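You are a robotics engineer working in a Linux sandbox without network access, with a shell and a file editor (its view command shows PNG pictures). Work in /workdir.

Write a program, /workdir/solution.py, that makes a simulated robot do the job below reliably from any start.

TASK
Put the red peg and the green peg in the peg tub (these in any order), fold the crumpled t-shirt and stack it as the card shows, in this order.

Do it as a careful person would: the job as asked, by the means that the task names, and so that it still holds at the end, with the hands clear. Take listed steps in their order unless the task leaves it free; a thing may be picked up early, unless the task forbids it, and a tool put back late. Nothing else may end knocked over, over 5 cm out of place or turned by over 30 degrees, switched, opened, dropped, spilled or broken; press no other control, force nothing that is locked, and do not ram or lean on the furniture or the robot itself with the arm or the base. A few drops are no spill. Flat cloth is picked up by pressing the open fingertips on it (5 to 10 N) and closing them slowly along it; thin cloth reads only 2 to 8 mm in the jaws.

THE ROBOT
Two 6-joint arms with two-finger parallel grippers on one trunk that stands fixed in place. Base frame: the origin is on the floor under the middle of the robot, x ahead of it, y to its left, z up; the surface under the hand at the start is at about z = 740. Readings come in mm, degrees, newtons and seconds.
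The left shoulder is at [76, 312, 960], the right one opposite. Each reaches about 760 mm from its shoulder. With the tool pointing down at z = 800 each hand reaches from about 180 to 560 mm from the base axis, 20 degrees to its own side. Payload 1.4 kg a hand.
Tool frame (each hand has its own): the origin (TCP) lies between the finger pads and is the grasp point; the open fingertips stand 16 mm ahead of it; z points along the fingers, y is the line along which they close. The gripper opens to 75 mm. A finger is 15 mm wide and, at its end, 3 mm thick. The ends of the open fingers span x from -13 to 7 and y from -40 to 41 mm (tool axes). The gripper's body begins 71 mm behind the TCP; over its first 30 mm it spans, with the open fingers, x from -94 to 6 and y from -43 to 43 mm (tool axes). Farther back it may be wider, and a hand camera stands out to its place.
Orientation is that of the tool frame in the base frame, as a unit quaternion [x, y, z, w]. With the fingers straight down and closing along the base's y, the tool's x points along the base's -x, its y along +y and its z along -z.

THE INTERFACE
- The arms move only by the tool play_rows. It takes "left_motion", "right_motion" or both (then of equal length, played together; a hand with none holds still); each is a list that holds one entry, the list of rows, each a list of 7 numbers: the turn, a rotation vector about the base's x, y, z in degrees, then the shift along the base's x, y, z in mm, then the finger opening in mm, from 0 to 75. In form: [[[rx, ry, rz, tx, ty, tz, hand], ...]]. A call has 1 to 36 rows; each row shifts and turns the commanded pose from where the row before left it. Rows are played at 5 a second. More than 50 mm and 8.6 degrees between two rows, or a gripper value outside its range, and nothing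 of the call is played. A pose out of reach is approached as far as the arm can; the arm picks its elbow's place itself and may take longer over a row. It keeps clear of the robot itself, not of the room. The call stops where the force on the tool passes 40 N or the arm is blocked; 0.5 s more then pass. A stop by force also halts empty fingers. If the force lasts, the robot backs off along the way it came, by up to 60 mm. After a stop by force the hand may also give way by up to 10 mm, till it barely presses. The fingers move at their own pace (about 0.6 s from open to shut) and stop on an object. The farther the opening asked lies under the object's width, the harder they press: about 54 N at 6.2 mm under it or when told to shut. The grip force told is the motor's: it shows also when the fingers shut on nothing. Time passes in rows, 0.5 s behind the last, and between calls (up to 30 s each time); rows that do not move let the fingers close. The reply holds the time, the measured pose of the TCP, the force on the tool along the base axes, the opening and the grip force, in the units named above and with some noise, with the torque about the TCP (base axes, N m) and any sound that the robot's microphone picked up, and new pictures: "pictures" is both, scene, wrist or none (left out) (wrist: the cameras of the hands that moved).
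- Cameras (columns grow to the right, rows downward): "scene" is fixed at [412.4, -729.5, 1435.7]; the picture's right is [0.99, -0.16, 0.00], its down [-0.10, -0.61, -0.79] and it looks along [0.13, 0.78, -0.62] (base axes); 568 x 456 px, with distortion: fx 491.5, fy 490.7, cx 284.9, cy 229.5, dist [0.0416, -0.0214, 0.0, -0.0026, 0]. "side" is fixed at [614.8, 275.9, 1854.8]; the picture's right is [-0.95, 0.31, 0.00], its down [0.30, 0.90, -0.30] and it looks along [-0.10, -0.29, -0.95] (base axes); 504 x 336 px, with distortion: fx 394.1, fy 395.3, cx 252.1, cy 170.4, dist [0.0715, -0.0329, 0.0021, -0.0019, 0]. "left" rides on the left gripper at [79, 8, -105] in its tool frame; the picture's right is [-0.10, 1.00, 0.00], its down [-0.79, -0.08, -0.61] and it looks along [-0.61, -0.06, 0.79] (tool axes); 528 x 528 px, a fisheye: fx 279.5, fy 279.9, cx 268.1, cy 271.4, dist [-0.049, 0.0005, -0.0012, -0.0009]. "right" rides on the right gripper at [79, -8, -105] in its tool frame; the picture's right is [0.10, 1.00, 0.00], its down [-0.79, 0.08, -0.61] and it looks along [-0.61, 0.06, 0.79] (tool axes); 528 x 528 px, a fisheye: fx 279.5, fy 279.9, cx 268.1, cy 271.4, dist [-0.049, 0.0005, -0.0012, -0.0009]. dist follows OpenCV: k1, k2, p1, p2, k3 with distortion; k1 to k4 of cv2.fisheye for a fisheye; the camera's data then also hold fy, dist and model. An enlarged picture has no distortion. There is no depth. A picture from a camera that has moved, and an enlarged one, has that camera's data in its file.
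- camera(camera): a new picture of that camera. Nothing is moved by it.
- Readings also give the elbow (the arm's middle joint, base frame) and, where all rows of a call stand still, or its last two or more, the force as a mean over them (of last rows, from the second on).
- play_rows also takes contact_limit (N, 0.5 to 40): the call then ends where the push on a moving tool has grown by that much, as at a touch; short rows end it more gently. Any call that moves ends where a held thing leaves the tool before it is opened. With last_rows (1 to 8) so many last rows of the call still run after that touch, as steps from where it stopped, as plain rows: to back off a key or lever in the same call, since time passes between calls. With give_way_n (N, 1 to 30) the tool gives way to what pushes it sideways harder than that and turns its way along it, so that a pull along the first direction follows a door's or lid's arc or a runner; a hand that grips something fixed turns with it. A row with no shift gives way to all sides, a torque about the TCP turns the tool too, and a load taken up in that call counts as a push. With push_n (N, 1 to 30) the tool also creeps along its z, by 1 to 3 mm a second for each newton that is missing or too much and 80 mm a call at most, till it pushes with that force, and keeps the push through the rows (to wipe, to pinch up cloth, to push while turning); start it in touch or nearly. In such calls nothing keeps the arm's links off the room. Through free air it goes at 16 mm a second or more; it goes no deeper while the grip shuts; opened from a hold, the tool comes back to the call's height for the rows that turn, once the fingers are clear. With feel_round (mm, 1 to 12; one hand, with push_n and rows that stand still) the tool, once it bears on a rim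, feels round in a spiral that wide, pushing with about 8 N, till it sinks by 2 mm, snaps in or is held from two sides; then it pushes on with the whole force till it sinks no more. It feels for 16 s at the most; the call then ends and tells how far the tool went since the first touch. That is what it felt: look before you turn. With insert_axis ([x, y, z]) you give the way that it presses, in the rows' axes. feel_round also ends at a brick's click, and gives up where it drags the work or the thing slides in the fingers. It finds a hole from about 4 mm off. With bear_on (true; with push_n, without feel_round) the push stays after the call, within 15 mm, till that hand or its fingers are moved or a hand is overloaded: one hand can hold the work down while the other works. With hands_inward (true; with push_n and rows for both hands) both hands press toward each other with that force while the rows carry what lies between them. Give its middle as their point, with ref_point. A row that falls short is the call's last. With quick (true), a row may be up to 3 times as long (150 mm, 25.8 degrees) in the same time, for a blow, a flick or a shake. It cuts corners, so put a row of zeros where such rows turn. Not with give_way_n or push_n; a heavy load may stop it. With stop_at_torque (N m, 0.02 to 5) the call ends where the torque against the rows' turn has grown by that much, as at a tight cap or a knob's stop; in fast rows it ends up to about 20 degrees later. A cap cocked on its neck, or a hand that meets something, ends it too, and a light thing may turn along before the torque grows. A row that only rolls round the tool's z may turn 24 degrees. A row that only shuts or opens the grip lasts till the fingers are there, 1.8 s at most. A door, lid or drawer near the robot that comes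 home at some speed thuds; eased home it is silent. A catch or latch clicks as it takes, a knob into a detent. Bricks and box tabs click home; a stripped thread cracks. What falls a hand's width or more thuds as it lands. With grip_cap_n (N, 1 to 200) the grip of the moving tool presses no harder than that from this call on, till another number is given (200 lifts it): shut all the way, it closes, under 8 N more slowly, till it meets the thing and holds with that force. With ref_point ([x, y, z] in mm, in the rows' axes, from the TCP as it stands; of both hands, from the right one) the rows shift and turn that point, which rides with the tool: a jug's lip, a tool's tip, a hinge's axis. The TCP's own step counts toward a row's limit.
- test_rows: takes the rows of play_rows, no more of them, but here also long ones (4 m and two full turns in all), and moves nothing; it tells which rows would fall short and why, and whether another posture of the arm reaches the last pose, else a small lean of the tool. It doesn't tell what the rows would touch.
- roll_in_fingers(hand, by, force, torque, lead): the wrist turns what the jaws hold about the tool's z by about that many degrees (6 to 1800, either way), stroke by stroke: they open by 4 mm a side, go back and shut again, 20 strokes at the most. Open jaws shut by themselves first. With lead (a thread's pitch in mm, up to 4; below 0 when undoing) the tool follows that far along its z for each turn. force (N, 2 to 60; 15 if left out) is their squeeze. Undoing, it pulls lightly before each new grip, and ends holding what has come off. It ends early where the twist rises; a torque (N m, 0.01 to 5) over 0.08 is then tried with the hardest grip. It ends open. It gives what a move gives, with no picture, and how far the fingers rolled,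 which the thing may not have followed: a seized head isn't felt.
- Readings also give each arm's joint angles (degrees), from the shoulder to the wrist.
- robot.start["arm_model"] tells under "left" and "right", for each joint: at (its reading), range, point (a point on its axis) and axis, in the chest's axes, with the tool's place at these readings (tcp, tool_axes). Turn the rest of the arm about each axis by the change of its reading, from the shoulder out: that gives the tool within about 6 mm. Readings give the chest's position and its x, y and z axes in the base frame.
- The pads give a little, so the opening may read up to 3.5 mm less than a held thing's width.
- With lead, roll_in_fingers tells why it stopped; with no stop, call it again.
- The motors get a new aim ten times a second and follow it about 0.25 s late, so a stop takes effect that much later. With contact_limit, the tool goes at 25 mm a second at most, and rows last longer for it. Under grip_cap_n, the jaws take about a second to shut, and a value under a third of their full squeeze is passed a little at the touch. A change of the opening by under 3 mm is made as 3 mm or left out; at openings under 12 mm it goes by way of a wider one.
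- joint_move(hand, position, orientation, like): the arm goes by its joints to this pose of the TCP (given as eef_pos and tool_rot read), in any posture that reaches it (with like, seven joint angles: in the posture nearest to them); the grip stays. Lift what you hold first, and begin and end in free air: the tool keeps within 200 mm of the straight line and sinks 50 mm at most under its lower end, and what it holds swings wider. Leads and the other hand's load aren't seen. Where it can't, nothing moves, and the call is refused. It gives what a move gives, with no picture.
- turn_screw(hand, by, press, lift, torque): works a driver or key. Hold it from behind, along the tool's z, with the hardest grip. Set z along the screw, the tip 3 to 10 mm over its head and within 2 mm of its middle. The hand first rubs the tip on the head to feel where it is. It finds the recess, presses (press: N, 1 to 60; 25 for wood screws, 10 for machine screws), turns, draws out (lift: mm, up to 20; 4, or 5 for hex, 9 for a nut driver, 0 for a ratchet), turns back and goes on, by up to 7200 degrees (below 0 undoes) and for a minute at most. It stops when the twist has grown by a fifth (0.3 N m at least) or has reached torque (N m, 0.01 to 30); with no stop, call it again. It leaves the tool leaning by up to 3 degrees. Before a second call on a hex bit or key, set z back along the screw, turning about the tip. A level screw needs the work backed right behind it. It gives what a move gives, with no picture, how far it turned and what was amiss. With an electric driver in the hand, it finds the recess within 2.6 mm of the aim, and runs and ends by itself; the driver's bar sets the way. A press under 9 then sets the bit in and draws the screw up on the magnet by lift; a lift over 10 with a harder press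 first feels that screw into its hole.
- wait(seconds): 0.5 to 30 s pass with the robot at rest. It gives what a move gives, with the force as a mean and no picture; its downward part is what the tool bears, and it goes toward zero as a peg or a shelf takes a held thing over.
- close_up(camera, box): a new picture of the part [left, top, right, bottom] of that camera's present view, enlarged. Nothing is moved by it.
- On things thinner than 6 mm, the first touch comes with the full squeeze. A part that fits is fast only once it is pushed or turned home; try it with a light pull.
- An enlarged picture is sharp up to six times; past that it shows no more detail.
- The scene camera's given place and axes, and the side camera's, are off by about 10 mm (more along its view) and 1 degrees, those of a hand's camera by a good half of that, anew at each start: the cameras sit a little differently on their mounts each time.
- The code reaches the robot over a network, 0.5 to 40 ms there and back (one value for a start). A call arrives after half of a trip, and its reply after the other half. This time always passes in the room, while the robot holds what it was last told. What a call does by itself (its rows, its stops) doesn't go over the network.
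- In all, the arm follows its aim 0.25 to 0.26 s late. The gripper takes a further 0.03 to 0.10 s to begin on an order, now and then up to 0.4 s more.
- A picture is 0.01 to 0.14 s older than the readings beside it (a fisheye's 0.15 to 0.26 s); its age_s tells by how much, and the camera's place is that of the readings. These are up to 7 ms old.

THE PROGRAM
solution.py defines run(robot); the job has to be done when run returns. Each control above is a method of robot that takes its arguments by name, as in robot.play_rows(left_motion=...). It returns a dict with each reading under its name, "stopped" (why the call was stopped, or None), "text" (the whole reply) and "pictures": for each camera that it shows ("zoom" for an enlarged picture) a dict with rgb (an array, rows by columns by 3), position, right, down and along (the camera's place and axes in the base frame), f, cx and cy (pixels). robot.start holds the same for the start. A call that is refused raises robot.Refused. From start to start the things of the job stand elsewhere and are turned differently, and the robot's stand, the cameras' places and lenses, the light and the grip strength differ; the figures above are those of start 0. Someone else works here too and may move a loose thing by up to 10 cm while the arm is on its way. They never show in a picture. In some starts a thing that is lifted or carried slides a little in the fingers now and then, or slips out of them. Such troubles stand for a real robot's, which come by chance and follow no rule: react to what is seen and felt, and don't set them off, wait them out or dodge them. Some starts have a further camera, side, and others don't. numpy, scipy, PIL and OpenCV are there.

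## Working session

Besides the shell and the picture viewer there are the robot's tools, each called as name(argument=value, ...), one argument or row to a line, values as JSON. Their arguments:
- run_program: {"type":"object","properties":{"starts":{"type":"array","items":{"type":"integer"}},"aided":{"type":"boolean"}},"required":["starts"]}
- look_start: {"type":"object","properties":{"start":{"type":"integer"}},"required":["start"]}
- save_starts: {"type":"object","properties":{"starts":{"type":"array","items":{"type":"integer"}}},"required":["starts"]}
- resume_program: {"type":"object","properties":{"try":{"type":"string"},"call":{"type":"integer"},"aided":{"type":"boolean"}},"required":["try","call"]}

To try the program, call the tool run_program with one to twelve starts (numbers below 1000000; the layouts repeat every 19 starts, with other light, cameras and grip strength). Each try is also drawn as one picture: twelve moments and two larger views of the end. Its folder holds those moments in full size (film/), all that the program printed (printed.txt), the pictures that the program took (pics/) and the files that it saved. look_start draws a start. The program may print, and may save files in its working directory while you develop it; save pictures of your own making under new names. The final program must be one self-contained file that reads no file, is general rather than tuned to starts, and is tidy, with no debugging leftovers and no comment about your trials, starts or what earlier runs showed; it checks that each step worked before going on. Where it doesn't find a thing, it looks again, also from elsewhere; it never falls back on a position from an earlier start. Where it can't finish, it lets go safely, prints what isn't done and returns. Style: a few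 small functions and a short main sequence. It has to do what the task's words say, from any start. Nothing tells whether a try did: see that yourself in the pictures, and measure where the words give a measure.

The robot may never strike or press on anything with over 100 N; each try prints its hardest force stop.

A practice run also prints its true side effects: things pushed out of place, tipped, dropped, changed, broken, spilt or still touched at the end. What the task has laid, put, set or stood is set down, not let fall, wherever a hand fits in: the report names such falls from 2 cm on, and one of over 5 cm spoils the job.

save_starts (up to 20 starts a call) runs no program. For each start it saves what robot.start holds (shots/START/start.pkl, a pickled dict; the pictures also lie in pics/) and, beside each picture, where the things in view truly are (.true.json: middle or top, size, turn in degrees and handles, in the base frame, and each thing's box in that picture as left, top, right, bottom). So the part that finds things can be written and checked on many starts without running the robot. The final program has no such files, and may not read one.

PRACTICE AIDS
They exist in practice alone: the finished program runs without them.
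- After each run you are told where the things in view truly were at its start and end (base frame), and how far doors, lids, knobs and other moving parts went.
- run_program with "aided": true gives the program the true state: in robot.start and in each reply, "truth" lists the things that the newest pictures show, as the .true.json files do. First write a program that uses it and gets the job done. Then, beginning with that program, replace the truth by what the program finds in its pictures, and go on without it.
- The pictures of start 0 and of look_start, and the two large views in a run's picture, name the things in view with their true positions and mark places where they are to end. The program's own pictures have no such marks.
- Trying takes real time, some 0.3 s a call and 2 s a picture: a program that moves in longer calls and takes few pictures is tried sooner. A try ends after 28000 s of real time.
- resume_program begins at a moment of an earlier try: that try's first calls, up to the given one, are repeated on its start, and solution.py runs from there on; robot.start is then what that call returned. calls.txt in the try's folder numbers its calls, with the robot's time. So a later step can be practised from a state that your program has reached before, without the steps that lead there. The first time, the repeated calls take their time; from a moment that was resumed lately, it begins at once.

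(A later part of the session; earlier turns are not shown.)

run_program(
  starts=[0,2,3,4,6,7,8,9,11,12,15,17],
  aided=true,
)

```text
start 0: the program ran to its end; ended at 913 s after 618 calls; force stops 0; side effects: none; picture: runs/052_start0/film.png
truly, at the start (base frame, mm): red peg middle [528.0, 279.0, 747.0], turned -81.0 degrees; peg tub top [612.0, 145.0, 744.0], turned -69.0 degrees; green peg middle [588.0, 2.0, 747.0], turned -97.0 degrees; yellow t-shirt middle [423.0, -103.0, 768.0], its own corners (two of the hem, then the upper outer ends) [[411.0, -158.0, 741.0], [335.0, -71.0, 742.0], [332.0, -78.0, 742.0], [473.0, -118.0, 741.0]], the middle of its top edge [469.0, -44.0, 745.0], 19% lying open; folded yellow t-shirt middle [338.0, 155.0, 771.0], turned -91.0 degrees; folded yellow t-shirt middle [348.0, 145.0, 750.0], turned -93.0 degrees; peg tub middle [612.0, 145.0, 762.0], turned -69.0 degrees
truly, at the end (base frame, mm): red peg middle [612.0, 168.0, 751.0], turned -32.0 degrees; peg tub top [612.0, 145.0, 744.0], turned -69.0 degrees; green peg middle [619.0, 127.0, 751.0], turned -37.0 degrees; yellow t-shirt middle [288.0, 156.0, 800.0], its own corners (two of the hem, then the upper outer ends) [[337.0, 158.0, 790.0], [325.0, 86.0, 791.0], [332.0, 200.0, 796.0], [320.0, 110.0, 796.0]], the middle of its top edge [387.0, 127.0, 786.0], 21% lying open; folded yellow t-shirt middle [338.0, 155.0, 771.0], turned -91.0 degrees; folded yellow t-shirt middle [348.0, 145.0, 750.0], turned -93.0 degrees
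Not done: the t-shirt isn't folded and stacked.

start 2: the program ran to its end; ended at 916 s after 561 calls; force stops 0; side effects: none; picture: runs/052_start2/film.png
truly, at the start (base frame, mm): red peg middle [480.0, 167.0, 747.0], turned -90.0 degrees; peg tub top [523.0, 34.0, 744.0], turned -121.0 degrees; green peg middle [539.0, 221.0, 747.0], turned -96.0 degrees; yellow t-shirt middle [417.0, -168.0, 768.0], its own corners (two of the hem, then the upper outer ends) [[378.0, -209.0, 741.0], [358.0, -96.0, 742.0], [352.0, -100.0, 742.0], [452.0, -206.0, 741.0]], the middle of its top edge [487.0, -141.0, 745.0], 19% lying open; folded yellow t-shirt middle [280.0, 123.0, 771.0], turned -87.0 degrees; folded yellow t-shirt middle [293.0, 118.0, 750.0], turned -90.0 degrees; peg tub middle [523.0, 34.0, 762.0], turned -121.0 degrees
truly, at the end (base frame, mm): red peg middle [535.0, 47.0, 751.0], turned 78.0 degrees; peg tub top [523.0, 34.0, 744.0], turned -121.0 degrees; green peg middle [499.0, 33.0, 751.0], turned 71.0 degrees; yellow t-shirt middle [341.0, -374.0, 753.0], its own corners (two of the hem, then the upper outer ends) [[299.0, -140.0, 743.0], [404.0, -343.0, 742.0], [337.0, -641.0, 750.0], [356.0, -203.0, 743.0]], the middle of its top edge [329.0, -400.0, 763.0], 36% lying open; folded yellow t-shirt middle [280.0, 123.0, 771.0], turned -87.0 degrees; folded yellow t-shirt middle [293.0, 118.0, 750.0], turned -90.0 degrees; peg tub middle [523.0, 34.0, 762.0], turned -121.0 degrees
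Not done: the t-shirt isn't folded and stacked.

start 3: the program ran to its end; ended at 904 s after 597 calls; force stops 0; side effects: none; picture: runs/052_start3/film.png
truly, at the start (base frame, mm): red peg middle [661.0, 269.0, 747.0], turned 1.0 degrees; peg tub top [607.0, 151.0, 744.0], turned -76.0 degrees; green peg middle [460.0, -35.0, 747.0], turned -133.0 degrees; yellow t-shirt middle [430.0, -224.0, 768.0], its own corners (two of the hem, then the upper outer ends) [[395.0, -268.0, 741.0], [365.0, -157.0, 742.0], [359.0, -162.0, 742.0], [469.0, -259.0, 741.0]], the middle of its top edge [497.0, -191.0, 745.0], 19% lying open; folded yellow t-shirt middle [336.0, 130.0, 771.0], turned -87.0 degrees; folded yellow t-shirt middle [349.0, 125.0, 750.0], turned -89.0 degrees
truly, at the end (base frame, mm): red peg middle [601.0, 170.0, 751.0], turned -56.0 degrees; peg tub top [607.0, 149.0, 744.0], turned -76.0 degrees; green peg middle [619.0, 131.0, 765.0], turned -59.0 degrees; yellow t-shirt middle [271.0, 136.0, 791.0], its own corners (two of the hem, then the upper outer ends) [[351.0, 146.0, 790.0], [335.0, 99.0, 791.0], [328.0, 169.0, 793.0], [270.0, 100.0, 814.0]], the middle of its top edge [348.0, 119.0, 814.0], 23% lying open; folded yellow t-shirt middle [336.0, 130.0, 771.0], turned -87.0 degrees; folded yellow t-shirt middle [349.0, 125.0, 750.0], turned -89.0 degrees
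Not done: the t-shirt isn't folded and stacked.

start 4: the program ran to its end; ended at 310 s after 208 calls; force stops 0; side effects: none; picture: runs/052_start4/film.png
truly, at the start (base frame, mm): red peg middle [512.0, 42.0, 747.0], turned -105.0 degrees; peg tub top [638.0, 106.0, 744.0], turned -98.0 degrees; green peg middle [422.0, 256.0, 747.0], turned -151.0 degrees; yellow t-shirt middle [508.0, -284.0, 768.0], its own corners (two of the hem, then the upper outer ends) [[485.0, -335.0, 741.0], [429.0, -234.0, 742.0], [425.0, -240.0, 742.0], [555.0, -308.0, 741.0]], the middle of its top edge [566.0, -236.0, 745.0], 19% lying open; folded yellow t-shirt middle [330.0, 106.0, 771.0], turned -91.0 degrees; folded yellow t-shirt middle [340.0, 96.0, 750.0], turned -94.0 degrees
truly, at the end (base frame, mm): red peg middle [634.0, 127.0, 751.0], turned -45.0 degrees; peg tub top [638.0, 106.0, 744.0], turned -98.0 degrees; green peg middle [632.0, 82.0, 751.0], turned 122.0 degrees; yellow t-shirt middle [320.0, 104.0, 794.0], its own corners (two of the hem, then the upper outer ends) [[393.0, 138.0, 788.0], [402.0, 65.0, 789.0], [356.0, 164.0, 796.0], [345.0, 57.0, 795.0]], the middle of its top edge [429.0, 98.0, 783.0], 28% lying open; folded yellow t-shirt middle [330.0, 106.0, 771.0], turned -91.0 degrees; folded yellow t-shirt middle [340.0, 96.0, 750.0], turned -94.0 degrees
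Done.

start 6: the program ran to its end; ended at 911 s after 615 calls; force stops 0; side effects: none; picture: runs/052_start6/film.png
truly, at the start (base frame, mm): red peg middle [491.0, 198.0, 747.0], turned -164.0 degrees; peg tub top [558.0, 88.0, 744.0], turned -90.0 degrees; green peg middle [468.0, -95.0, 747.0], turned -135.0 degrees; yellow t-shirt middle [350.0, -276.0, 768.0], its own corners (two of the hem, then the upper outer ends) [[327.0, -327.0, 741.0], [270.0, -227.0, 742.0], [266.0, -233.0, 742.0], [396.0, -300.0, 741.0]], the middle of its top edge [406.0, -227.0, 745.0], 19% lying open; folded yellow t-shirt middle [287.0, 130.0, 771.0], turned -89.0 degrees; folded yellow t-shirt middle [298.0, 123.0, 750.0], turned -91.0 degrees; peg tub middle [558.0, 88.0, 762.0], turned -90.0 degrees
truly, at the end (base frame, mm): red peg middle [552.0, 104.0, 751.0], turned -92.0 degrees; peg tub top [558.0, 88.0, 744.0], turned -90.0 degrees; green peg middle [552.0, 90.0, 766.0], turned 91.0 degrees; yellow t-shirt middle [270.0, 151.0, 799.0], its own corners (two of the hem, then the upper outer ends) [[334.0, 194.0, 794.0], [324.0, 112.0, 804.0], [329.0, 181.0, 791.0], [290.0, 105.0, 798.0]], the middle of its top edge [316.0, 109.0, 783.0], 20% lying open; folded yellow t-shirt middle [286.0, 131.0, 771.0], turned -89.0 degrees; folded yellow t-shirt middle [298.0, 123.0, 750.0], turned -91.0 degrees; peg tub middle [558.0, 88.0, 762.0], turned -90.0 degrees
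Not done: the t-shirt isn't folded and stacked.

start 7: the program ran to its end; ended at 663 s after 418 calls; force stops 1, the hardest at 40 N; side effects: none; picture: runs/052_start7/film.png
truly, at the start (base frame, mm): red peg middle [656.0, 147.0, 747.0], turned -7.0 degrees; peg tub top [588.0, -114.0, 744.0], turned -103.0 degrees; green peg middle [392.0, -62.0, 747.0], turned -124.0 degrees; yellow t-shirt middle [483.0, -253.0, 768.0], its own corners (two of the hem, then the upper outer ends) [[471.0, -308.0, 741.0], [395.0, -222.0, 742.0], [392.0, -229.0, 742.0], [533.0, -267.0, 741.0]], the middle of its top edge [528.0, -193.0, 745.0], 19% lying open; peg tub middle [588.0, -114.0, 762.0], turned -103.0 degrees; folded yellow t-shirt middle [339.0, 109.0, 771.0], turned -86.0 degrees; folded yellow t-shirt middle [352.0, 104.0, 750.0], turned -89.0 degrees
truly, at the end (base frame, mm): red peg middle [586.0, -84.0, 751.0], turned -63.0 degrees; peg tub top [581.0, -105.0, 744.0], turned -111.0 degrees; green peg middle [573.0, -125.0, 751.0], turned 95.0 degrees; yellow t-shirt middle [321.0, 110.0, 794.0], its own corners (two of the hem, then the upper outer ends) [[388.0, 135.0, 794.0], [403.0, 84.0, 791.0], [346.0, 164.0, 801.0], [329.0, 73.0, 801.0]], the middle of its top edge [429.0, 109.0, 783.0], 27% lying open; folded yellow t-shirt middle [337.0, 109.0, 771.0], turned -87.0 degrees; folded yellow t-shirt middle [352.0, 104.0, 750.0], turned -89.0 degrees
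Done.

start 8: the program ran to its end; ended at 917 s after 626 calls; force stops 0; side effects: school tee is still touched; picture: runs/052_start8/film.png
truly, at the start (base frame, mm): red peg middle [514.0, 354.0, 747.0], turned -82.0 degrees; peg tub top [655.0, 145.0, 744.0], turned -97.0 degrees; green peg middle [534.0, 137.0, 747.0], turned -96.0 degrees; yellow t-shirt middle [383.0, -155.0, 768.0], its own corners (two of the hem, then the upper outer ends) [[352.0, -201.0, 741.0], [315.0, -92.0, 742.0], [309.0, -97.0, 742.0], [424.0, -187.0, 741.0]], the middle of its top edge [449.0, -118.0, 745.0], 19% lying open; folded yellow t-shirt middle [285.0, 207.0, 771.0], turned -95.0 degrees; folded yellow t-shirt middle [295.0, 194.0, 750.0], turned -97.0 degrees
truly, at the end (base frame, mm): red peg middle [655.0, 168.0, 751.0], turned -47.0 degrees; peg tub top [655.0, 144.0, 744.0], turned -97.0 degrees; green peg middle [650.0, 127.0, 751.0], turned -54.0 degrees; yellow t-shirt middle [232.0, 222.0, 794.0], its own corners (two of the hem, then the upper outer ends) [[315.0, 329.0, 749.0], [324.0, 173.0, 790.0], [279.0, 235.0, 787.0], [216.0, 176.0, 804.0]], the middle of its top edge [325.0, 192.0, 792.0], 24% lying open; folded yellow t-shirt middle [285.0, 207.0, 771.0], turned -95.0 degrees; folded yellow t-shirt middle [295.0, 194.0, 750.0], turned -97.0 degrees
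Not done: the t-shirt isn't folded and stacked.

start 9: the program ran to its end; ended at 124 s after 88 calls; force stops 0; side effects: none; picture: runs/052_start9/film.png
truly, at the start (base frame, mm): red peg middle [158.0, 562.0, 747.0], turned 39.0 degrees; peg tub top [297.0, 492.0, 744.0], turned -45.0 degrees; green peg middle [348.0, 335.0, 747.0], turned 124.0 degrees; yellow t-shirt middle [342.0, 133.0, 768.0], its own corners (two of the hem, then the upper outer ends) [[353.0, 78.0, 741.0], [248.0, 127.0, 742.0], [249.0, 119.0, 742.0], [394.0, 140.0, 741.0]], the middle of its top edge [360.0, 206.0, 745.0], 19% lying open; folded yellow t-shirt middle [127.0, 297.0, 771.0], turned -46.0 degrees; folded yellow t-shirt middle [141.0, 297.0, 750.0], turned -49.0 degrees; peg tub middle [297.0, 492.0, 762.0], turned -45.0 degrees; folding card middle [625.0, 385.0, 873.0], turned -57.0 degrees
truly, at the end (base frame, mm): red peg middle [290.0, 506.0, 751.0], turned -27.0 degrees; peg tub top [296.0, 493.0, 744.0], turned -45.0 degrees; green peg middle [302.0, 475.0, 751.0], turned 164.0 degrees; yellow t-shirt middle [342.0, 133.0, 768.0], its own corners (two of the hem, then the upper outer ends) [[353.0, 78.0, 741.0], [248.0, 127.0, 742.0], [249.0, 119.0, 742.0], [394.0, 140.0, 741.0]], the middle of its top edge [360.0, 206.0, 745.0], 19% lying open; folded yellow t-shirt middle [127.0, 297.0, 771.0], turned -46.0 degrees; folded yellow t-shirt middle [141.0, 297.0, 750.0], turned -49.0 degrees; peg tub middle [296.0, 493.0, 762.0], turned -45.0 degrees; folding card middle [625.0, 385.0, 873.0], turned -57.0 degrees
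Not done: the pile wasn't found, so the t-shirt isn't folded and stacked.

start 11: the program ran to its end; ended at 903 s after 549 calls; force stops 0; side effects: none; picture: runs/052_start11/film.png
truly, at the start (base frame, mm): red peg middle [514.0, 268.0, 747.0], turned 62.0 degrees; peg tub top [624.0, 158.0, 744.0], turned -73.0 degrees; green peg middle [583.0, -59.0, 747.0], turned -95.0 degrees; yellow t-shirt middle [472.0, -200.0, 768.0], its own corners (two of the hem, then the upper outer ends) [[454.0, -253.0, 741.0], [389.0, -158.0, 742.0], [385.0, -165.0, 742.0], [521.0, -220.0, 741.0]], the middle of its top edge [525.0, -147.0, 745.0], 19% lying open; folded yellow t-shirt middle [338.0, 93.0, 771.0], turned -81.0 degrees; folded yellow t-shirt middle [352.0, 92.0, 750.0], turned -84.0 degrees
truly, at the end (base frame, mm): red peg middle [621.0, 175.0, 751.0], turned 94.0 degrees; peg tub top [624.0, 158.0, 744.0], turned -73.0 degrees; green peg middle [648.0, 153.0, 751.0], turned -77.0 degrees; yellow t-shirt middle [319.0, -367.0, 748.0], its own corners (two of the hem, then the upper outer ends) [[262.0, -638.0, 758.0], [477.0, -471.0, 742.0], [360.0, -161.0, 743.0], [408.0, -394.0, 741.0]], the middle of its top edge [304.0, -203.0, 742.0], 51% lying open; folded yellow t-shirt middle [338.0, 93.0, 771.0], turned -81.0 degrees; folded yellow t-shirt middle [352.0, 92.0, 750.0], turned -84.0 degrees
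Not done: the t-shirt isn't folded and stacked.

start 12: the program ran to its end; ended at 283 s after 192 calls; force stops 0; side effects: none; picture: runs/052_start12/film.png
truly, at the start (base frame, mm): red peg middle [578.0, 63.0, 747.0], turned 88.0 degrees; peg tub top [690.0, 37.0, 744.0], turned -78.0 degrees; green peg middle [407.0, -87.0, 747.0], turned -104.0 degrees; yellow t-shirt middle [485.0, -233.0, 768.0], its own corners (two of the hem, then the upper outer ends) [[442.0, -269.0, 741.0], [435.0, -154.0, 742.0], [428.0, -157.0, 742.0], [516.0, -274.0, 741.0]], the middle of its top edge [558.0, -213.0, 745.0], 19% lying open; folded yellow t-shirt middle [330.0, 93.0, 771.0], turned -86.0 degrees; folded yellow t-shirt middle [344.0, 88.0, 750.0], turned -88.0 degrees
truly, at the end (base frame, mm): red peg middle [688.0, 52.0, 751.0], turned 140.0 degrees; peg tub top [690.0, 37.0, 744.0], turned -78.0 degrees; green peg middle [698.0, 22.0, 751.0], turned -26.0 degrees; yellow t-shirt middle [317.0, 92.0, 793.0], its own corners (two of the hem, then the upper outer ends) [[389.0, 128.0, 788.0], [406.0, 57.0, 788.0], [368.0, 157.0, 797.0], [330.0, 51.0, 796.0]], the middle of its top edge [430.0, 92.0, 783.0], 28% lying open; folded yellow t-shirt middle [330.0, 93.0, 771.0], turned -86.0 degrees; folded yellow t-shirt middle [344.0, 88.0, 750.0], turned -88.0 degrees
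Done.

start 15: the program ran to its end; ended at 919 s after 620 calls; force stops 0; side effects: none; picture: runs/052_start15/film.png
truly, at the start (base frame, mm): red peg middle [566.0, 199.0, 747.0], turned -28.0 degrees; peg tub top [617.0, 52.0, 744.0], turned -87.0 degrees; green peg middle [383.0, -14.0, 747.0], turned 146.0 degrees; yellow t-shirt middle [438.0, -199.0, 768.0], its own corners (two of the hem, then the upper outer ends) [[401.0, -241.0, 741.0], [377.0, -128.0, 742.0], [371.0, -133.0, 742.0], [475.0, -236.0, 741.0]], the middle of its top edge [507.0, -170.0, 745.0], 19% lying open; folded yellow t-shirt middle [295.0, 176.0, 771.0], turned -98.0 degrees; folded yellow t-shirt middle [304.0, 161.0, 750.0], turned -101.0 degrees; peg tub middle [617.0, 52.0, 762.0], turned -87.0 degrees
truly, at the end (base frame, mm): red peg middle [616.0, 68.0, 751.0], turned -40.0 degrees; peg tub top [617.0, 52.0, 744.0], turned -87.0 degrees; green peg middle [619.0, 28.0, 751.0], turned 134.0 degrees; yellow t-shirt middle [260.0, 186.0, 797.0], its own corners (two of the hem, then the upper outer ends) [[374.0, 216.0, 798.0], [354.0, 109.0, 792.0], [332.0, 229.0, 798.0], [220.0, 144.0, 802.0]], the middle of its top edge [304.0, 159.0, 800.0], 25% lying open; folded yellow t-shirt middle [295.0, 177.0, 771.0], turned -98.0 degrees; folded yellow t-shirt middle [304.0, 161.0, 750.0], turned -101.0 degrees
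Not done: the t-shirt isn't folded and stacked.

start 17: the program ran to its end; ended at 907 s after 554 calls; force stops 0; side effects: none; picture: runs/052_start17/film.png
truly, at the start (base frame, mm): red peg middle [552.0, 112.0, 747.0], turned -114.0 degrees; peg tub top [583.0, -26.0, 744.0], turned -28.0 degrees; green peg middle [567.0, 277.0, 747.0], turned 164.0 degrees; yellow t-shirt middle [463.0, -197.0, 768.0], its own corners (two of the hem, then the upper outer ends) [[438.0, -247.0, 741.0], [386.0, -144.0, 742.0], [382.0, -150.0, 742.0], [508.0, -224.0, 741.0]], the middle of its top edge [523.0, -152.0, 745.0], 19% lying open; folded yellow t-shirt middle [313.0, 180.0, 771.0], turned -88.0 degrees; peg tub middle [583.0, -26.0, 762.0], turned -28.0 degrees; folded yellow t-shirt middle [324.0, 173.0, 750.0], turned -91.0 degrees
truly, at the end (base frame, mm): red peg middle [570.0, -20.0, 751.0], turned 151.0 degrees; peg tub top [583.0, -26.0, 744.0], turned -28.0 degrees; green peg middle [602.0, -38.0, 767.0], turned 148.0 degrees; yellow t-shirt middle [338.0, -398.0, 752.0], its own corners (two of the hem, then the upper outer ends) [[278.0, -179.0, 742.0], [378.0, -231.0, 743.0], [272.0, -420.0, 768.0], [347.0, -354.0, 776.0]], the middle of its top edge [365.0, -608.0, 764.0], 41% lying open; folded yellow t-shirt middle [313.0, 180.0, 771.0], turned -88.0 degrees; folded yellow t-shirt middle [324.0, 173.0, 750.0], turned -91.0 degrees
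Not done: the t-shirt isn't folded and stacked.
```

```bash
cd /workdir && cp solution.py my/old/solution_052.py && for s in 0 2 3 4 6 7 8 11 12 15 17; do echo "=== $s"; grep -E "^(fit|turn|near|straight|half|packet|held|over|smooth|fetch|## )" runs/052_start$s/log.txt | cut -c1-170 | grep -vE "^## [0-9]+ (look|other)" | awk '{print}' | head -150 | grep -E "^(smooth|fetch|over|held|packet|## )" | cut -c1-60 | tr '\n' ';' | cut -c1-1800; echo; done
```

```text
=== 0
## 6 strip t=186.8 open 0.52 top 784.0 [[385, -139, 750], [5;## 7 strip t=199.3 open 0.48 top 778.0 [[386, -139, 749], [4;## 8 drawn t=209.6 open 0.41 top 921.0 [[402, 43, 887], [442;## 9 pile t=218.8 open 0.29 top 793.0 [[356, -191, 760], [39;## 10 packet t=221.8 open 0.29 top 793.0 [[356, -191, 760], ;packet [376.2 -60.5] [ 365.8 -169.8  -91.5] 0.158 186 [[-110;held [ -0.4 118.6] -2 100 318.96744308532874;## far t=233.8 top 914.0 [[529, 167, 773], [541, 126, 756], ;## laid t=237.4 top 834.0 [[377, 158, 793], [380, 96, 789], ;## 13 pile t=241.5 open 0.29 top 825.0 [[377, 159, 793], [38;over [[-1.0, 11.0], [2.0, 5.0]] sun [ 12. -29.] skew 5;## smooth t=250.1 top 821.0 [[377, 160, 788], [382, 93, 788];## smooth t=254.4 top 819.0 [[377, 160, 788], [382, 93, 788];## smooth t=257.4 top 819.0 [[376, 161, 788], [381, 94, 788];## smooth t=259.7 top 819.0 [[374, 161, 788], [379, 94, 788];## smooth t=262.2 top 818.0 [[374, 161, 788], [378, 94, 788];## smooth t=264.8 top 817.0 [[374, 161, 788], [378, 94, 788];## smooth t=267.7 top 817.0 [[374, 162, 788], [378, 95, 788];## 21 pile t=270.2 open 0.31 top 817.0 [[374, 162, 788], [37;over [[9.0, 9.0], [9.0, 2.0]] sun [  9.8 -19.1] skew 3;smooth False 1.13;## smooth t=279.1 top 817.0 [[374, 162, 788], [378, 95, 788];## smooth t=283.4 top 817.0 [[374, 162, 788], [378, 95, 788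];## smooth t=286.3 top 817.0 [[372, 164, 788], [377, 96, 788];## smooth t=288.6 top 817.0 [[371, 164, 788], [375, 96, 788];## smooth t=291.1 top 817.0 [[370, 164, 788], [375, 96, 788];## smooth t=293.7 top 816.0 [[370, 163, 788], [374, 96, 789];## smooth t=296.6 top 816.0 [[370, 164, 788], [374, 97, 789];## 29 pile t=299.3 open 0.3 top 816.0 [[370, 164, 788], [374;over [[13.0, 7.0], [10.0, 5.0]] sun [  4.8 -15.9] skew 3;smooth False 1.11;over [[13.0, 7.0], [10.0, 5

=== 2
## 19 strip t=487.6 open 0.49 top 773.0 [[359, -129, 751], [;## 20 strip t=503.7 open 0.47 top 776.0 [[346, -115, 753], [;

=== 3
## 19 strip t=493.3 open 0.53 top 771.0 [[363, -127, 757], [;## 20 strip t=510.6 open 0.5 top 768.0 [[350, -119, 759], [3;## 21 drawn t=521.1 open 0.42 top 912.0 [[394, 34, 910], [41;## 22 pile t=530.9 open 0.28 top 788.0 [[340, -251, 757], [3;## 23 packet t=533.7 open 0.28 top 788.0 [[340, -251, 757], ;packet [375.2 -88. ] [ 371.6 -194.   -91.4] 0.117 187 [[-94,;held [  0.1 121.1] -1 101 317.0763726891776;## far t=545.6 top 905.0 [[488, 167, 749], [500, 122, 750], ;## laid t=549.1 top 850.0 [[403, 153, 789], [404, 105, 790],;## 26 pile t=553.2 open 0.28 top 833.0 [[403, 153, 789], [40;over [[-2.0, 18.0], [4.0, 1.0]] sun [ 11.6 -25.2] skew -5;## smooth t=561.8 top 822.0 [[401, 157, 788], [404, 105, 789;## smooth t=566.1 top 822.0 [[401, 157, 788], [404, 105, 789;## smooth t=569.1 top 813.0 [[401, 158, 788], [403, 106, 789;## smooth t=571.4 top 814.0 [[400, 158, 788], [402, 107, 789;## smooth t=573.9 top 813.0 [[399, 158, 788], [402, 107, 789;## smooth t=576.5 top 812.0 [[399, 158, 788], [402, 107, 789;## smooth t=579.4 top 812.0 [[399, 159, 788], [402, 107, 789;## 34 pile t=581.9 open 0.3 top 812.0 [[399, 159, 788], [402;over [[6.0, 15.0], [3.0, 6.0]] sun [  8.6 -21.5] skew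 -4;smooth False 1.21;over [[6.0, 15.0], [3.0, 6.0]] sun [  8.6 -21.5] skew -4;## 35 pile t=584.3 open 0.3 top 812.0 [[399, 159, 788], [402;fetch False [258.7 123.3 790.  -85.4  -0.   -0.   50. ];## fetched t=595.9 top 816.0 [[397, 159, 788], [401, 107, 78;## 38 pile t=604.4 open 0.28 top 816.0 [[397, 159, 788], [40;fetch False [258.7 123.3 790.  -85.4  -0.   -0.   50. ];## fetched t=615.9 top 823.0 [[392, 158, 788], [394, 107, 78;## 41 pile t=624.1 open 0.28 top 823.0 [[392, 158, 788], [39;fetch False [258.7 123.3 790.  -85.4  -0.   -0.   50. ];## fetched t=635.8 top 829.0 [[389, 156, 788], [389, 107

=== 4
## 8 strip t=222.7 open 0.49 top 777.0 [[361, -145, 763], [4;## 9 strip t=234.3 open 0.49 top 770.0 [[353, -137, 764], [3;## 10 drawn t=249.3 open 0.4 top 920.0 [[391, 57, 907], [451;## 11 pile t=258.3 open 0.27 top 789.0 [[367, -238, 758], [4;## 12 packet t=261.1 open 0.27 top 789.0 [[367, -238, 758], ;packet [391.7 -62.5] [ 399.2 -170.3  -89.9] 0.152 187 [[-96,;held [  1.9 122.7] 0 103 314.81505881435737;## far t=273.0 top 907.0 [[510, 131, 747], [510, 77, 753], [;## laid t=276.4 top 849.0 [[396, 131, 790], [404, 64, 789], ;## 15 pile t=280.4 open 0.27 top 831.0 [[397, 131, 789], [40;over [[-1.0, 11.0], [8.0, -7.0]] sun [ 15.9 -20.9] skew 2;## smooth t=288.9 top 828.0 [[396, 136, 788], [404, 64, 789];## smooth t=293.1 top 819.0 [[396, 136, 788], [404, 64, 789];## smooth t=296.0 top 816.0 [[395, 137, 788], [403, 64, 789];## smooth t=298.2 top 815.0 [[394, 137, 788], [402, 64, 789];## smooth t=300.7 top 815.0 [[394, 137, 788], [402, 64, 789];## smooth t=303.1 top 815.0 [[394, 137, 788], [402, 64, 789];## smooth t=306.0 top 816.0 [[393, 138, 788], [402, 65, 789];## 23 pile t=308.5 open 0.28 top 816.0 [[393, 138, 788], [40;over [[5.0, 6.0], [4.0, -0.0]] sun [ 9.3 -7.8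] skew 1;smooth True 1.18;over [[5.0, 6.0], [4.0, -0.0]] sun [ 9.3 -7.8] skew 1;

=== 6
## 4 pile t=130.8 open 0.4 top 784.0 [[214, -195, 742], [312;fetch 52152 [ 268.5 -247.7  740.  -129.2   40.     0.    60.;## fetched t=142.0 top 783.0 [[222, -193, 742], [310, -263, ;## 14 strip t=326.3 open 0.52 top 794.0 [[364, -103, 749], [;## 15 strip t=339.3 open 0.47 top 789.0 [[365, -99, 748], [4;## 16 drawn t=349.5 open 0.41 top 913.0 [[367, 64, 893], [43;## 17 pile t=358.9 open 0.28 top 787.0 [[349, -249, 781], [4;## 18 packet t=361.8 open 0.28 top 787.0 [[349, -249, 781], ;packet [385.3 -85. ] [ 385.8 -191.3  -87.6] 0.129 181 [[-87,;held [  6.  124.6] 3 99 330.0687179233584;## far t=378.7 top 879.0 [[355, 183, 803], [388, 103, 796], ;## laid t=382.6 top 835.0 [[347, 185, 791], [351, 104, 801],;## 21 pile t=386.6 open 0.21 top 831.0 [[347, 185, 791], [35;over [[-12.0, -7.0], [-18.0, 6.0]] sun [ 35.3 -14.1] skew 1;## smooth t=395.3 top 820.0 [[347, 192, 790], [351, 112, 797;## smooth t=401.6 top 820.0 [[347, 192, 790], [351, 112, 797;## smooth t=404.5 top 821.0 [[347, 193, 790], [350, 113, 797;## smooth t=406.8 top 821.0 [[346, 193, 790], [350, 113, 798;## smooth t=409.4 top 821.0 [[346, 193, 790], [350, 113, 798;## smooth t=412.0 top 821.0 [[346, 193, 790], [350, 112, 798;## smooth t=414.9 top 821.0 [[346, 194, 790], [350, 114, 798;## 29 pile t=417.4 open 0.23 top 821.0 [[346, 194, 790], [35;over [[-4.0, -7.0], [-18.0, 16.0]] sun [27.1 -1.8] skew 0;smooth False 1.15;over [[-4.0, -7.0], [-18.0, 16.0]] sun [27.1 -1.8] skew 0;## 30 pile t=419.7 open 0.23 top 821.0 [[346, 194, 790], [35;fetch False [207.1 124.1 790.  -87.9  -0.   -8.9  50. ];## fetched t=431.1 top 823.0 [[345, 194, 790], [348, 114, 79;## 33 pile t=439.1 open 0.22 top 823.0 [[345, 194, 790], [34;fetch False [207.1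 124.1 790.  -87.9  -0.   -8.9  50. ];## fetched t=450.4 top 827.0 [[343, 194, 791], [3

=== 7
## 23 strip t=574.0 open 0.5 top 772.0 [[380, -138, 758], [5;## 24 strip t=591.9 open 0.47 top 769.0 [[370, -129, 758], [;## 25 drawn t=602.3 open 0.4 top 921.0 [[406, 38, 919], [436;## 26 pile t=611.3 open 0.25 top 787.0 [[392, -249, 754], [4;## 27 packet t=614.1 open 0.25 top 787.0 [[392, -249, 754], ;packet [394.4 -77.9] [ 398.2 -184.2  -88.7] 0.172 187 [[-95,;held [  4.2 128.8] 1 105 315.83969267904155;## far t=625.9 top 899.0 [[513, 135, 745], [509, 100, 749], ;## laid t=629.4 top 853.0 [[396, 121, 802], [404, 83, 795], ;## 30 pile t=633.3 open 0.25 top 838.0 [[397, 121, 801], [40;over [[-0.0, 7.0], [1.0, -9.0]] sun [  5.2 -23.4] skew 4;## smooth t=641.8 top 827.0 [[389, 133, 794], [404, 83, 791];## smooth t=646.0 top 827.0 [[389, 133, 794], [404, 83, 791];## smooth t=649.4 top 815.0 [[389, 134, 794], [404, 83, 791];## smooth t=651.6 top 814.0 [[388, 134, 794], [403, 83, 791];## smooth t=654.1 top 814.0 [[388, 134, 794], [403, 83, 791];## smooth t=656.5 top 814.0 [[388, 134, 794], [403, 83, 791];## smooth t=659.4 top 813.0 [[388, 135, 794], [403, 84, 791];## 38 pile t=661.8 open 0.27 top 813.0 [[388, 135, 794], [40;over [[12.0, -0.0], [-6.0, 4.0]] sun [-6.1 -7.9] skew 3;smooth True 1.16;over [[12.0, -0.0], [-6.0, 4.0]] sun [-6.1 -7.9] skew 3;

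=== 8
## 6 strip t=195.1 open 0.52 top 777.0 [[380, -129, 756], [5;## 7 strip t=207.7 open 0.48 top 777.0 [[378, -123, 756], [4;## 8 drawn t=218.0 open 0.41 top 915.0 [[391, 58, 908], [442;## 9 pile t=227.4 open 0.27 top 785.0 [[326, -250, 763], [38;## 10 packet t=230.3 open 0.27 top 785.0 [[326, -250, 763], ;packet [366.1 -76.5] [ 357.3 -187.6  -93.3] 0.132 183 [[-93,;held [ -1.4 120.6] -1 101 324.2756808863485;## far t=243.3 top 913.0 [[474, 246, 752], [486, 177, 749], ;## laid t=247.2 top 846.0 [[343, 302, 788], [337, 175, 787],;## 13 pile t=251.3 open 0.28 top 841.0 [[343, 302, 788], [33;over [[3.0, -2.0], [0.0, 10.0]] sun [ -1.2 -14.3] skew 1;## smooth t=260.0 top 832.0 [[341, 305, 785], [335, 169, 786;## smooth t=264.9 top 830.0 [[341, 305, 785], [335, 169, 786;## smooth t=267.8 top 821.0 [[340, 309, 781], [335, 170, 786;## smooth t=270.1 top 820.0 [[338, 309, 781], [333, 171, 786;## smooth t=272.6 top 816.0 [[338, 309, 780], [333, 171, 787;## smooth t=275.3 top 813.0 [[338, 309, 780], [333, 170, 787;## smooth t=278.2 top 813.0 [[337, 311, 776], [332, 173, 787;## 21 pile t=280.7 open 0.3 top 813.0 [[337, 311, 776], [332;over [[15.0, 1.0], [-4.0, 11.0]] sun [-11.3 -16.7] skew 3;smooth False 0.99;## smooth t=289.6 top 813.0 [[326, 317, 760], [330, 165, 786;## smooth t=294.4 top 813.0 [[326, 317, 759], [330, 165, 786;## smooth t=297.3 top 812.0 [[324, 315, 755], [329, 166, 786;## smooth t=299.6 top 812.0 [[323, 315, 754], [328, 167, 786;## smooth t=302.1 top 813.0 [[322, 316, 754], [327, 167, 786;## smooth t=304.8 top 812.0 [[322, 316, 755], [327, 165, 787;## smooth t=307.7 top 813.0 [[318, 312, 744], [326, 172, 787;## 29 pile t=310.2 open 0.3 top 813.0 [[318, 312, 744], [327;over [[15.0, 1.0], [-6.0, 10.0]] sun [-18.  -18.1] skew 3;smooth False 1.00;## 30 pile t=312.4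 ope

=== 11
## 26 strip t=614.4 open 0.49 top 774.0 [[379, -139, 759], [;## 27 strip t=626.5 open 0.45 top 771.0 [[368, -127, 745], [;

=== 12
## 6 strip t=199.1 open 0.52 top 779.0 [[372, -113, 747], [5;## 7 strip t=210.9 open 0.48 top 778.0 [[371, -112, 747], [4;## 8 drawn t=221.1 open 0.4 top 912.0 [[400, 32, 900], [434,;## 9 pile t=230.3 open 0.26 top 790.0 [[356, -220, 759], [38;## 10 packet t=233.2 open 0.26 top 790.0 [[356, -220, 759], ;packet [388.2 -72.4] [ 378.9 -177.4  -94.1] 0.173 187 [[-92,;held [  2.7 121.2] -1 102 313.5322099666178;## far t=245.4 top 906.0 [[503, 137, 748], [495, 90, 748], [;## laid t=248.9 top 849.0 [[391, 123, 789], [407, 56, 788], ;## 13 pile t=252.9 open 0.27 top 833.0 [[391, 123, 788], [40;over [[1.0, 9.0], [0.0, -3.0]] sun [  0.9 -15.1] skew 2;## smooth t=261.3 top 827.0 [[391, 127, 787], [407, 57, 788];## smooth t=265.6 top 823.0 [[391, 127, 787], [407, 57, 788];## smooth t=268.5 top 814.0 [[390, 128, 788], [407, 57, 788];## smooth t=270.8 top 814.0 [[389, 128, 788], [406, 57, 788];## smooth t=273.2 top 813.0 [[389, 128, 788], [406, 57, 788];## smooth t=275.7 top 812.0 [[389, 128, 788], [406, 57, 788];## smooth t=278.6 top 811.0 [[389, 128, 788], [406, 57, 788];## 21 pile t=281.1 open 0.28 top 811.0 [[389, 128, 788], [40;over [[9.0, 3.0], [-3.0, 2.0]] sun [-3.7 -7.6] skew 1;smooth True 1.14;over [[9.0, 3.0], [-3.0, 2.0]] sun [-3.7 -7.6] skew 1;

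=== 15
## 6 strip t=176.4 open 0.53 top 776.0 [[353, -134, 760], [5;## 7 strip t=188.9 open 0.49 top 769.0 [[345, -131, 760], [3;## 8 drawn t=203.4 open 0.4 top 918.0 [[368, 55, 917], [453,;## 9 pile t=212.6 open 0.27 top 794.0 [[339, -224, 790], [40;## 10 packet t=215.5 open 0.27 top 794.0 [[339, -224, 790], ;packet [395.  -58.2] [ 386.4 -175.2  -90.6] 0.178 195 [[-99,;held [  6.2 126.1] 2 108 317.2194562177862;## far t=227.9 top 902.0 [[462, 206, 752], [455, 119, 750], ;## laid t=231.5 top 834.0 [[383, 215, 795], [367, 112, 791],;## 13 pile t=235.5 open 0.27 top 825.0 [[384, 215, 795], [36;over [[-12.0, 11.0], [8.0, 10.0]] sun [ 16.1 -19.4] skew 1;## smooth t=243.9 top 822.0 [[383, 213, 794], [365, 107, 791;## smooth t=249.0 top 819.0 [[383, 213, 794], [365, 107, 790;## smooth t=251.9 top 814.0 [[382, 215, 794], [364, 109, 790;## smooth t=254.1 top 814.0 [[381, 216, 794], [363, 109, 790;## smooth t=257.0 top 814.0 [[380, 216, 794], [362, 109, 791;## smooth t=259.4 top 814.0 [[380, 215, 794], [362, 108, 791;## smooth t=262.3 top 813.0 [[381, 217, 794], [362, 110, 790;## 21 pile t=264.7 open 0.28 top 813.0 [[381, 217, 794], [36;over [[2.0, 13.0], [5.0, 10.0]] sun [  7.6 -19.8] skew -5;smooth False 1.12;## smooth t=273.3 top 813.0 [[377, 214, 793], [360, 105, 790;## smooth t=278.6 top 813.0 [[377, 213, 793], [360, 105, 790;## smooth t=281.4 top 813.0 [[377, 215, 793], [360, 106, 790;## smooth t=283.7 top 813.0 [[376, 215, 793], [358, 107, 790;## smooth t=286.6 top 813.0 [[375, 215, 793], [357, 107, 790;## smooth t=289.0 top 813.0 [[375, 215, 793], [357, 106, 790;## smooth t=291.9 top 812.0 [[375, 217, 793], [357, 108, 790;## 29 pile t=294.4 open 0.29 top 812.0 [[375, 217, 793], [35;over [[5.0, 15.0], [4.0, 7.0]] sun [  1.  -23.2] skew -4;smooth False 1.11;over [[5.0, 15.0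], [4.

=== 17
## 12 strip t=306.0 open 0.48 top 775.0 [[369, -133, 762], [;## 13 strip t=317.8 open 0.45 top 770.0 [[347, -117, 765], [;
```

```bash
cd /workdir && cat my/fold.py my/m2.py
```

```text
# ---------------------------------------------------------------- folding

AT_HEM = {'left': (-115, 12, 0), 'right': (-68, -6, 0)}
HEM_UP = {'left': (-120, 18, 10), 'right': (-68, -6, 0)}
OVER_THE_FOLD = ((0, 0.96), (0.7, 0.55), (1, 0.12))
FOLDED = np.array([(-96, 100), (96, 100), (96, 325), (-96, 325)])
STRIP_WIDTH = 178.0


def flip(rig, hand, edge, end, blocks, tug=(0, 0)):
    """Turns a flap over, so that a place on its edge comes to lie at end; a tug on the way down draws the rest of it in."""
    if take_edges(rig, {hand: (edge, unit(end - edge))}, blocks, 22, 30):
        spot, radius = rig.aim[hand], length(end - edge) / 2
        rig.go({hand: [pose(spot[:2] + share * (end - spot[:2]) + pull * np.array(tug), max(18, height * radius), spot[3], (1 - share) * spot[4])
                       for share, height, pull in ((0.12, 0.42, 0), (0.5, 0.85, 0.4), (0.85, 0.55, 1), (1, 0, 0))]}, 150)
        rig.let_go([hand], 30)


def fold_sides(rig, shirt, flat, blocks):
    """Turns the far side in by its sleeve, and then the hem's corners that haven't followed; gives the strip if its sides are straight."""
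    near, reach = np.median(shirt.sides(flat, range(160, 300, 20))[:, 0]), shirt.sides(flat, [325])[0, 1]
    folds = {'left': near, 'right': np.clip(near + STRIP_WIDTH + 4, 82, 98)}
    log('far', folds, round(reach))  # dev
    flip(rig, 'right', flat.place((reach, 325)), flat.place((2 * folds['right'] + 10 - reach, 340)), blocks, 25 * flat.axes[1])
    shirt = see_shirt(rig, blocks)
    for hand in ('right', 'left'):
        side = -SIDES[hand]
        u, v = flat.own(shirt.hem_corner(flat, side))
        log('strip', shirt.sides(flat, range(20, 420, 40)).T.astype(int).tolist(), hand, round(u), round(v))  # dev
        if side * (u - folds[hand]) > 14:
            rig.dash({other(hand): PARK[other(hand)]})
            flip(rig, hand, flat.place((u, v + 15)), flat.place((2 * folds[hand] - 10 * side - u, 10)), blocks)
            shirt = see_shirt(rig, blocks)
    log('strip', shirt.sides(flat, range(20, 420, 40)).T.astype(int).tolist())  # dev
    sides = shirt.sides(flat, range(40, 390, 20))
    log('straight', abs(sides - np.median(sides, 0)).max().round(), abs(np.diff(sides) - STRIP_WIDTH).max().round())  # dev
    return shirt if np.all(abs(sides - np.median(sides, 0)) < 26) and np.all(abs(np.diff(sides) - STRIP_WIDTH) < 28) else None


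def take_hem(rig, strip, flat):
    """Takes the two corners of the strip's hem, the near one with the left hand."""
    def spot_for(hand, deeper):
        side, inset = -SIDES[hand], 9 + deeper / 2.5
        v = strip.sides(flat, middle + side * np.array([15, 35, 55]), 0)[:, 0].max()
        u = strip.sides(flat, [v + 20])[0, int(side > 0)]
        return pose(flat.place((u - side * (inset - 1), v + inset)), 0, *AT_HEM[hand], grip=36 + deeper)

    middle = flat.own(strip.places)[:, 0].mean()
    rig.dash({'left': moved(spot_for('left', 0), -10, 100, 130), 'right': moved(spot_for('right', 0), 40, 0, 150)})
    return take(rig, BASE, spot_for, 80)


def fold_in_half(rig, strip, flat, blocks):
    """Lifts the hem, draws the strip along by it till its collar is in reach of both hands, looks where that is and lays the hem on the shoulders; gives the place of the fold."""
    if not take_hem(rig, strip, flat):
        return None
    held = {hand: flat.own(rig.tip(hand)[:2]) for hand in BASE}
    outline, middle = flat.own(hull(strip.places)), np.mean(list(held.values()), 0)
    drawn = np.array([415, min(50, free_y(blocks, 490) + 80)]) - flat.place(middle)
    laid = rig.go({hand: [pose(flat.place(uv) + share * drawn, height, *HEM_UP[hand]) for share, height in ((0.1, 50), (1, 170))] for hand, uv in held.items()}, 140)
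    if laid:
        view = rig.look('right')
        snap(rig, 'drawn', view, blocks)  # dev
        beyond = WORK.points()[..., 1] < rig.tip('right')[1] - 210
        misfit, now = Shirt(view, blocks).fit(outline, flat.x + np.r_[drawn - 65 * flat.axes[1], 0], beyond)
        shift = strip.sides(flat, range(300, 400, 20)).mean() - middle[0]
        crease = (outline[:, 1].max() - 76) / 2
        log('half', held, drawn, flat.x, now.x, '%.3f' % misfit, round(shift), round(crease))  # dev
        laid = rig.go({hand: [pose(now.place((u + shift, crease + along * (crease - v))), height * crease, *HEM_UP[hand]) for along, height in OVER_THE_FOLD]
                       for hand, (u, v) in held.items()}, 140)
    rig.let_go(BASE, 34, None if laid else 60, 55)
    rig.dash({'left': PARK['left']})
    return now.place((middle[0] + shift, crease + 25)) if laid else None


def look_down(rig, hand, xy, yaw):
    """A view from above a place."""
    rig.dash({hand: pose(xy, 275, yaw, grip=OPEN), other(hand): PARK[other(hand)]})
    return rig.look(hand)


def see_packet(rig, fold, blocks):
    """The folded shirt and where it lies, if it is square and of the pile's width."""
    view = look_down(rig, 'right', fold + (15, -30), -25)
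    snap(rig, 'packet', view, blocks)  # dev
    shirt = Shirt(view, blocks, 18)
    if shirt.area < LEAST_AREA:
        return None
    misfit, flat = shirt.fit(FOLDED, np.r_[shirt.places.mean(0), -95], shirt.mask | True)
    width = np.median(np.diff(shirt.sides(flat, range(130, 290, 20))))
    log('packet', fold, flat.x, '%.3f' % misfit, round(width), shirt.sides(flat, range(110, 330, 30)).T.astype(int).tolist(), shirt.sides(flat, range(-75, 76, 30), 0).T.astype(int).tolist())  # dev
    return (shirt, flat) if misfit < 0.2 and abs(width - STRIP_WIDTH - 10) < 24 else None


# ---------------------------------------------------------------- stacking

PILE_TOP = 42.0
STACKED = (229, 189, 52, 0)
SUN = (-2, 4)
STROKE = ((95, 4, 220), (46, 4, 100), (47.2, OPEN, 6.5), (48.4, OPEN, 6.5), (49.6, OPEN, 6.5), (95, OPEN, 200))
PAT = ((100, 20, 220), (34, 20, 80), (100, 20, 200))
SMOOTHING = ((-55, 0, 0, STROKE), (5, 0, 0, STROKE), (60, 0, 0, STROKE), *((ahead, aside, -90, PAT) for ahead, aside in ((-90, -70), (-90, 70), (-96, 28), (-96, -28), (-50, -74), (-50, 74))))


def see_pile(rig, pile):
    view = look_down(rig, 'left', pile.centre, 0)
    snap(rig, 'pile', view, [pile])  # dev
    return view


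def print_on(view, pile, height):
    """Where the sun and the waves of the topmost print lie, in the pile's axes."""
    found = ([own for own in map(pile.own, blobs(agreed([view], colour, height), 600)) if length(own.mean(0)) < 125] for colour in ('red', 'teal'))
    return [max(blots, key=len, default=np.empty((0, 2))) for blots in found]


def take_fold(rig, packet, flat):
    """Takes the folded shirt at the middle of its fold with the left hand; gives how far it reaches from there, or None."""
    u = packet.sides(flat, range(130, 220, 20)).mean()
    v = np.median(packet.sides(flat, u + np.array([-20, 0, 20]), 0)[:, 0])
    rig.dash({'right': PARK['right']})
    if take(rig, ['left'], lambda hand, deeper: pose(flat.place((u, v + 14 + deeper / 2)), 0, flat.facing + 90, grip=44 + deeper), 110):
        log('held', flat.own(rig.tip('left')[:2]), round(u), round(v), np.percentile(flat.own(packet.places)[:, 1], 99))  # dev
        return np.percentile(flat.own(packet.places)[:, 1], 99) - flat.own(rig.tip('left')[:2])[1]


def over(pile, ahead, aside, height, yaw, grip=0):
    """A waypoint over the pile; near the robot the hand leans away from it."""
    xy = np.maximum(pile.place((ahead, aside)), (186, -np.inf))
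    back = max(0, 182 + abs(way(yaw)) @ (79, 43) - xy[0]) / 2
    return pose(xy, height, pile.facing + yaw, *back * way(yaw) * (-1, 1), grip)


def roll_onto(rig, pile, reach):
    """Drags the shirt by its fold out over the pile and rolls it back onto it; its collar end stays down all the way, which keeps the flaps shut."""
    held, top = rig.aim['left'], PILE_TOP
    out = ((-15, -75, 0.76 * reach, -5), (0, 0, top + 0.68 * reach, -25), (55, 40, top + 0.72 * reach, -65), (130, 26, top + 0.72 * reach, -90),
           (100 + 0.5 * reach, 16, top + 0.68 * reach, -90), (128 + 0.6 * reach, 14, 0.75 * reach, -90))
    back = ((165, 12, 0.88 * reach), (90, 7, 0.86 * reach), (20, 3, 0.76 * reach), (-55, -1, 112), (101 - reach, -2, top + 18))
    rolled = rig.go({'left': [moved(held, 0, 5, 70), moved(held, -15, 25, 0.68 * reach), *(over(pile, *step) for step in out)]}, 180) and holds(rig, 'left')
    glance(rig, 'far')  # dev
    rolled = rolled and rig.go({'left': [over(pile, *step, -90) for step in back]}, 180) and holds(rig, 'left')
    glance(rig, 'laid')  # dev
    rig.let_go(['left'], 34, None if rolled else 80, 60)
    return rolled


def smooth(rig, pile):
    """Spreads the stacked shirt's front out by opening the fingers on it, and pats its fold down."""
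    for ahead, aside, yaw, steps in SMOOTHING:
        if not rig.go({'left': [over(pile, ahead, aside, height, yaw, grip) for height, grip, _ in steps]}, [step[2] for step in steps]):
            rig.let_go(['left'], 20, rise=60)
        glance(rig, 'smooth') if ahead >= 60 or steps is PAT else 0  # dev


def lies_square(view, pile):
    """Whether the shirt covers the pile edge on edge, with its print, and so its collar, straight and in the middle."""
    sun, waves = print_on(view, pile, STACKED[2])
    cloth = min(map(pile.own, blobs(agreed([view], 'cloth', STACKED[2]), LEAST_AREA)), key=lambda own: length(own.mean(0)), default=[])
    if not (len(sun) and len(waves) and len(cloth)):
        return False
    low, high = np.percentile(cloth - (3, 1), (0.2, 99.8), 0)
    overhang = np.array([-low, high]) - np.array(STACKED[:2]) / 2
    log('over', overhang.round().tolist(), 'sun', sun.mean(0) - SUN, 'skew', round(wrap(2 * spread(waves)[0] + 180) / 2))  # dev
    return overhang.max() < 15 and overhang.sum(0).max() < 18 and length(sun.mean(0) - SUN) < 17 and abs(wrap(2 * spread(waves)[0] + 180)) < 2 * 6


def stack(rig, fold, blocks):
    """Turns the folded shirt over onto the pile and smooths it till its print is as wide as a flat one; tells whether it lies neatly there, or None if it wasn't taken."""
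    view = see_pile(rig, blocks[0])
    pile = blocks[0] = find_pile([view]) or blocks[0]
    flat_waves = len(print_on(view, pile, PILE_TOP)[1])
    packet = see_packet(rig, fold, blocks)
    reach = packet and take_fold(rig, *packet)
    if not reach:
        return None
    if not roll_onto(rig, pile, reach):
        return False
    lies_square(see_pile(rig, pile), pile)  # dev
    for least in (1.13, 1.08):
        smooth(rig, pile)
        view = see_pile(rig, pile)
        log('smooth', lies_square(view, pile), '%.2f' % (len(print_on(view, pile, STACKED[2])[1]) / max(1, flat_waves)))  # dev
        log(thing(rig.last, 'yellow t-shirt'), thing(rig.last, 'folded yellow t-shirt'))  # dev
        if len(print_on(view, pile, STACKED[2])[1]) >= least * flat_waves:
            return lies_square(view, pile)
    return False


def fetch(rig, blocks):
    """Brings the shirt from the pile, or from beside it, to the free part of the table; tells whether the hand got hold of it."""
    pile = blocks[0]
    beside = agreed([see_pile(rig, pile)], 'yellow', 15) & (pile.distance(MAP.points()[..., :2]) > 45) & (MAP.points()[..., 0] < 600)
    spot = over(pile, -75, 0, PILE_TOP + 8, -90, 50)
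    if (places := max(blobs(beside, 6000), key=len, default=None)) is not None:
        xy = places[length(places - BASE['left'][:2]).argsort()[len(places) // 8]]
        spot = grasp_pose('left', xy, unit(places.mean(0) - xy), 40, 60, blocks)
    log('fetch', places is not None and len(places) * 4, spot)  # dev
    if spot is None or not take(rig, ['left'], lambda hand, deeper: moved(spot, grip=spot[6] + deeper / 2)):
        return False
    laid = rig.go({'left': [moved(spot, z=150), *(pose((x, y), height, bearing('left', (x, y))) for x, y, height in ((340, spot[1], 380), (330, -120, 380), (300, -200, 40)))]})
    glance(rig, 'fetched')  # dev
    rig.let_go(['left'], 50, None if laid else 80)
    return True


# ---------------------------------------------------------------- the job

LAST_ROUND = 300.0


def fold_and_stack(rig, blocks):
    """Folds and stacks the shirt, and begins anew wherever a step comes out badly; gives what isn't done, or None."""
    while rig.last['time_s'] < PATIENCE:
        found = lay_face_down(rig, blocks)
        strip = found and fold_sides(rig, *found, blocks)
        fold = strip and fold_in_half(rig, strip, found[1], blocks)
        neat = None if fold is None else stack(rig, fold, blocks)
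        if neat:
            return None
        if neat is not None and rig.last['time_s'] > PATIENCE - LAST_ROUND:
            return "the t-shirt is folded, but doesn't lie neatly on the pile"
        if (neat is not None or not found) and not (rig.last['time_s'] < PATIENCE and fetch(rig, blocks)):
            break
    return "the t-shirt isn't folded and stacked"


def do_job(rig):
    """Gives what isn't done, or None."""
    rig.draw_in()
    views = rig.survey()
    pile = find_pile(views) or find_pile(rig.survey())
    tub, left = stow_pegs(rig, views, [pile] if pile else [])
    if left:
        return f"not in the tub: {' and '.join(left)} peg; the t-shirt isn't folded and stacked"
    if not pile:
        return "the pile wasn't found, so the t-shirt isn't folded and stacked"
    return fold_and_stack(rig, [pile, tub])


def run(robot):
    rig = Rig(robot)
    try:
        undone = do_job(rig)
    except robot.Refused as refusal:
        undone = f'the job was broken off, as a move was refused ({refusal})'
        for hand in BASE:
            rig.settle(hand, rig.width(hand) * (rig.width(hand) > 20))
            rig.let_go([hand], 40, 80 if holds(rig, hand) else None)
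    rig.dash(PARK)
    print(f'Not done: {undone}.' if undone else 'Done.')
```

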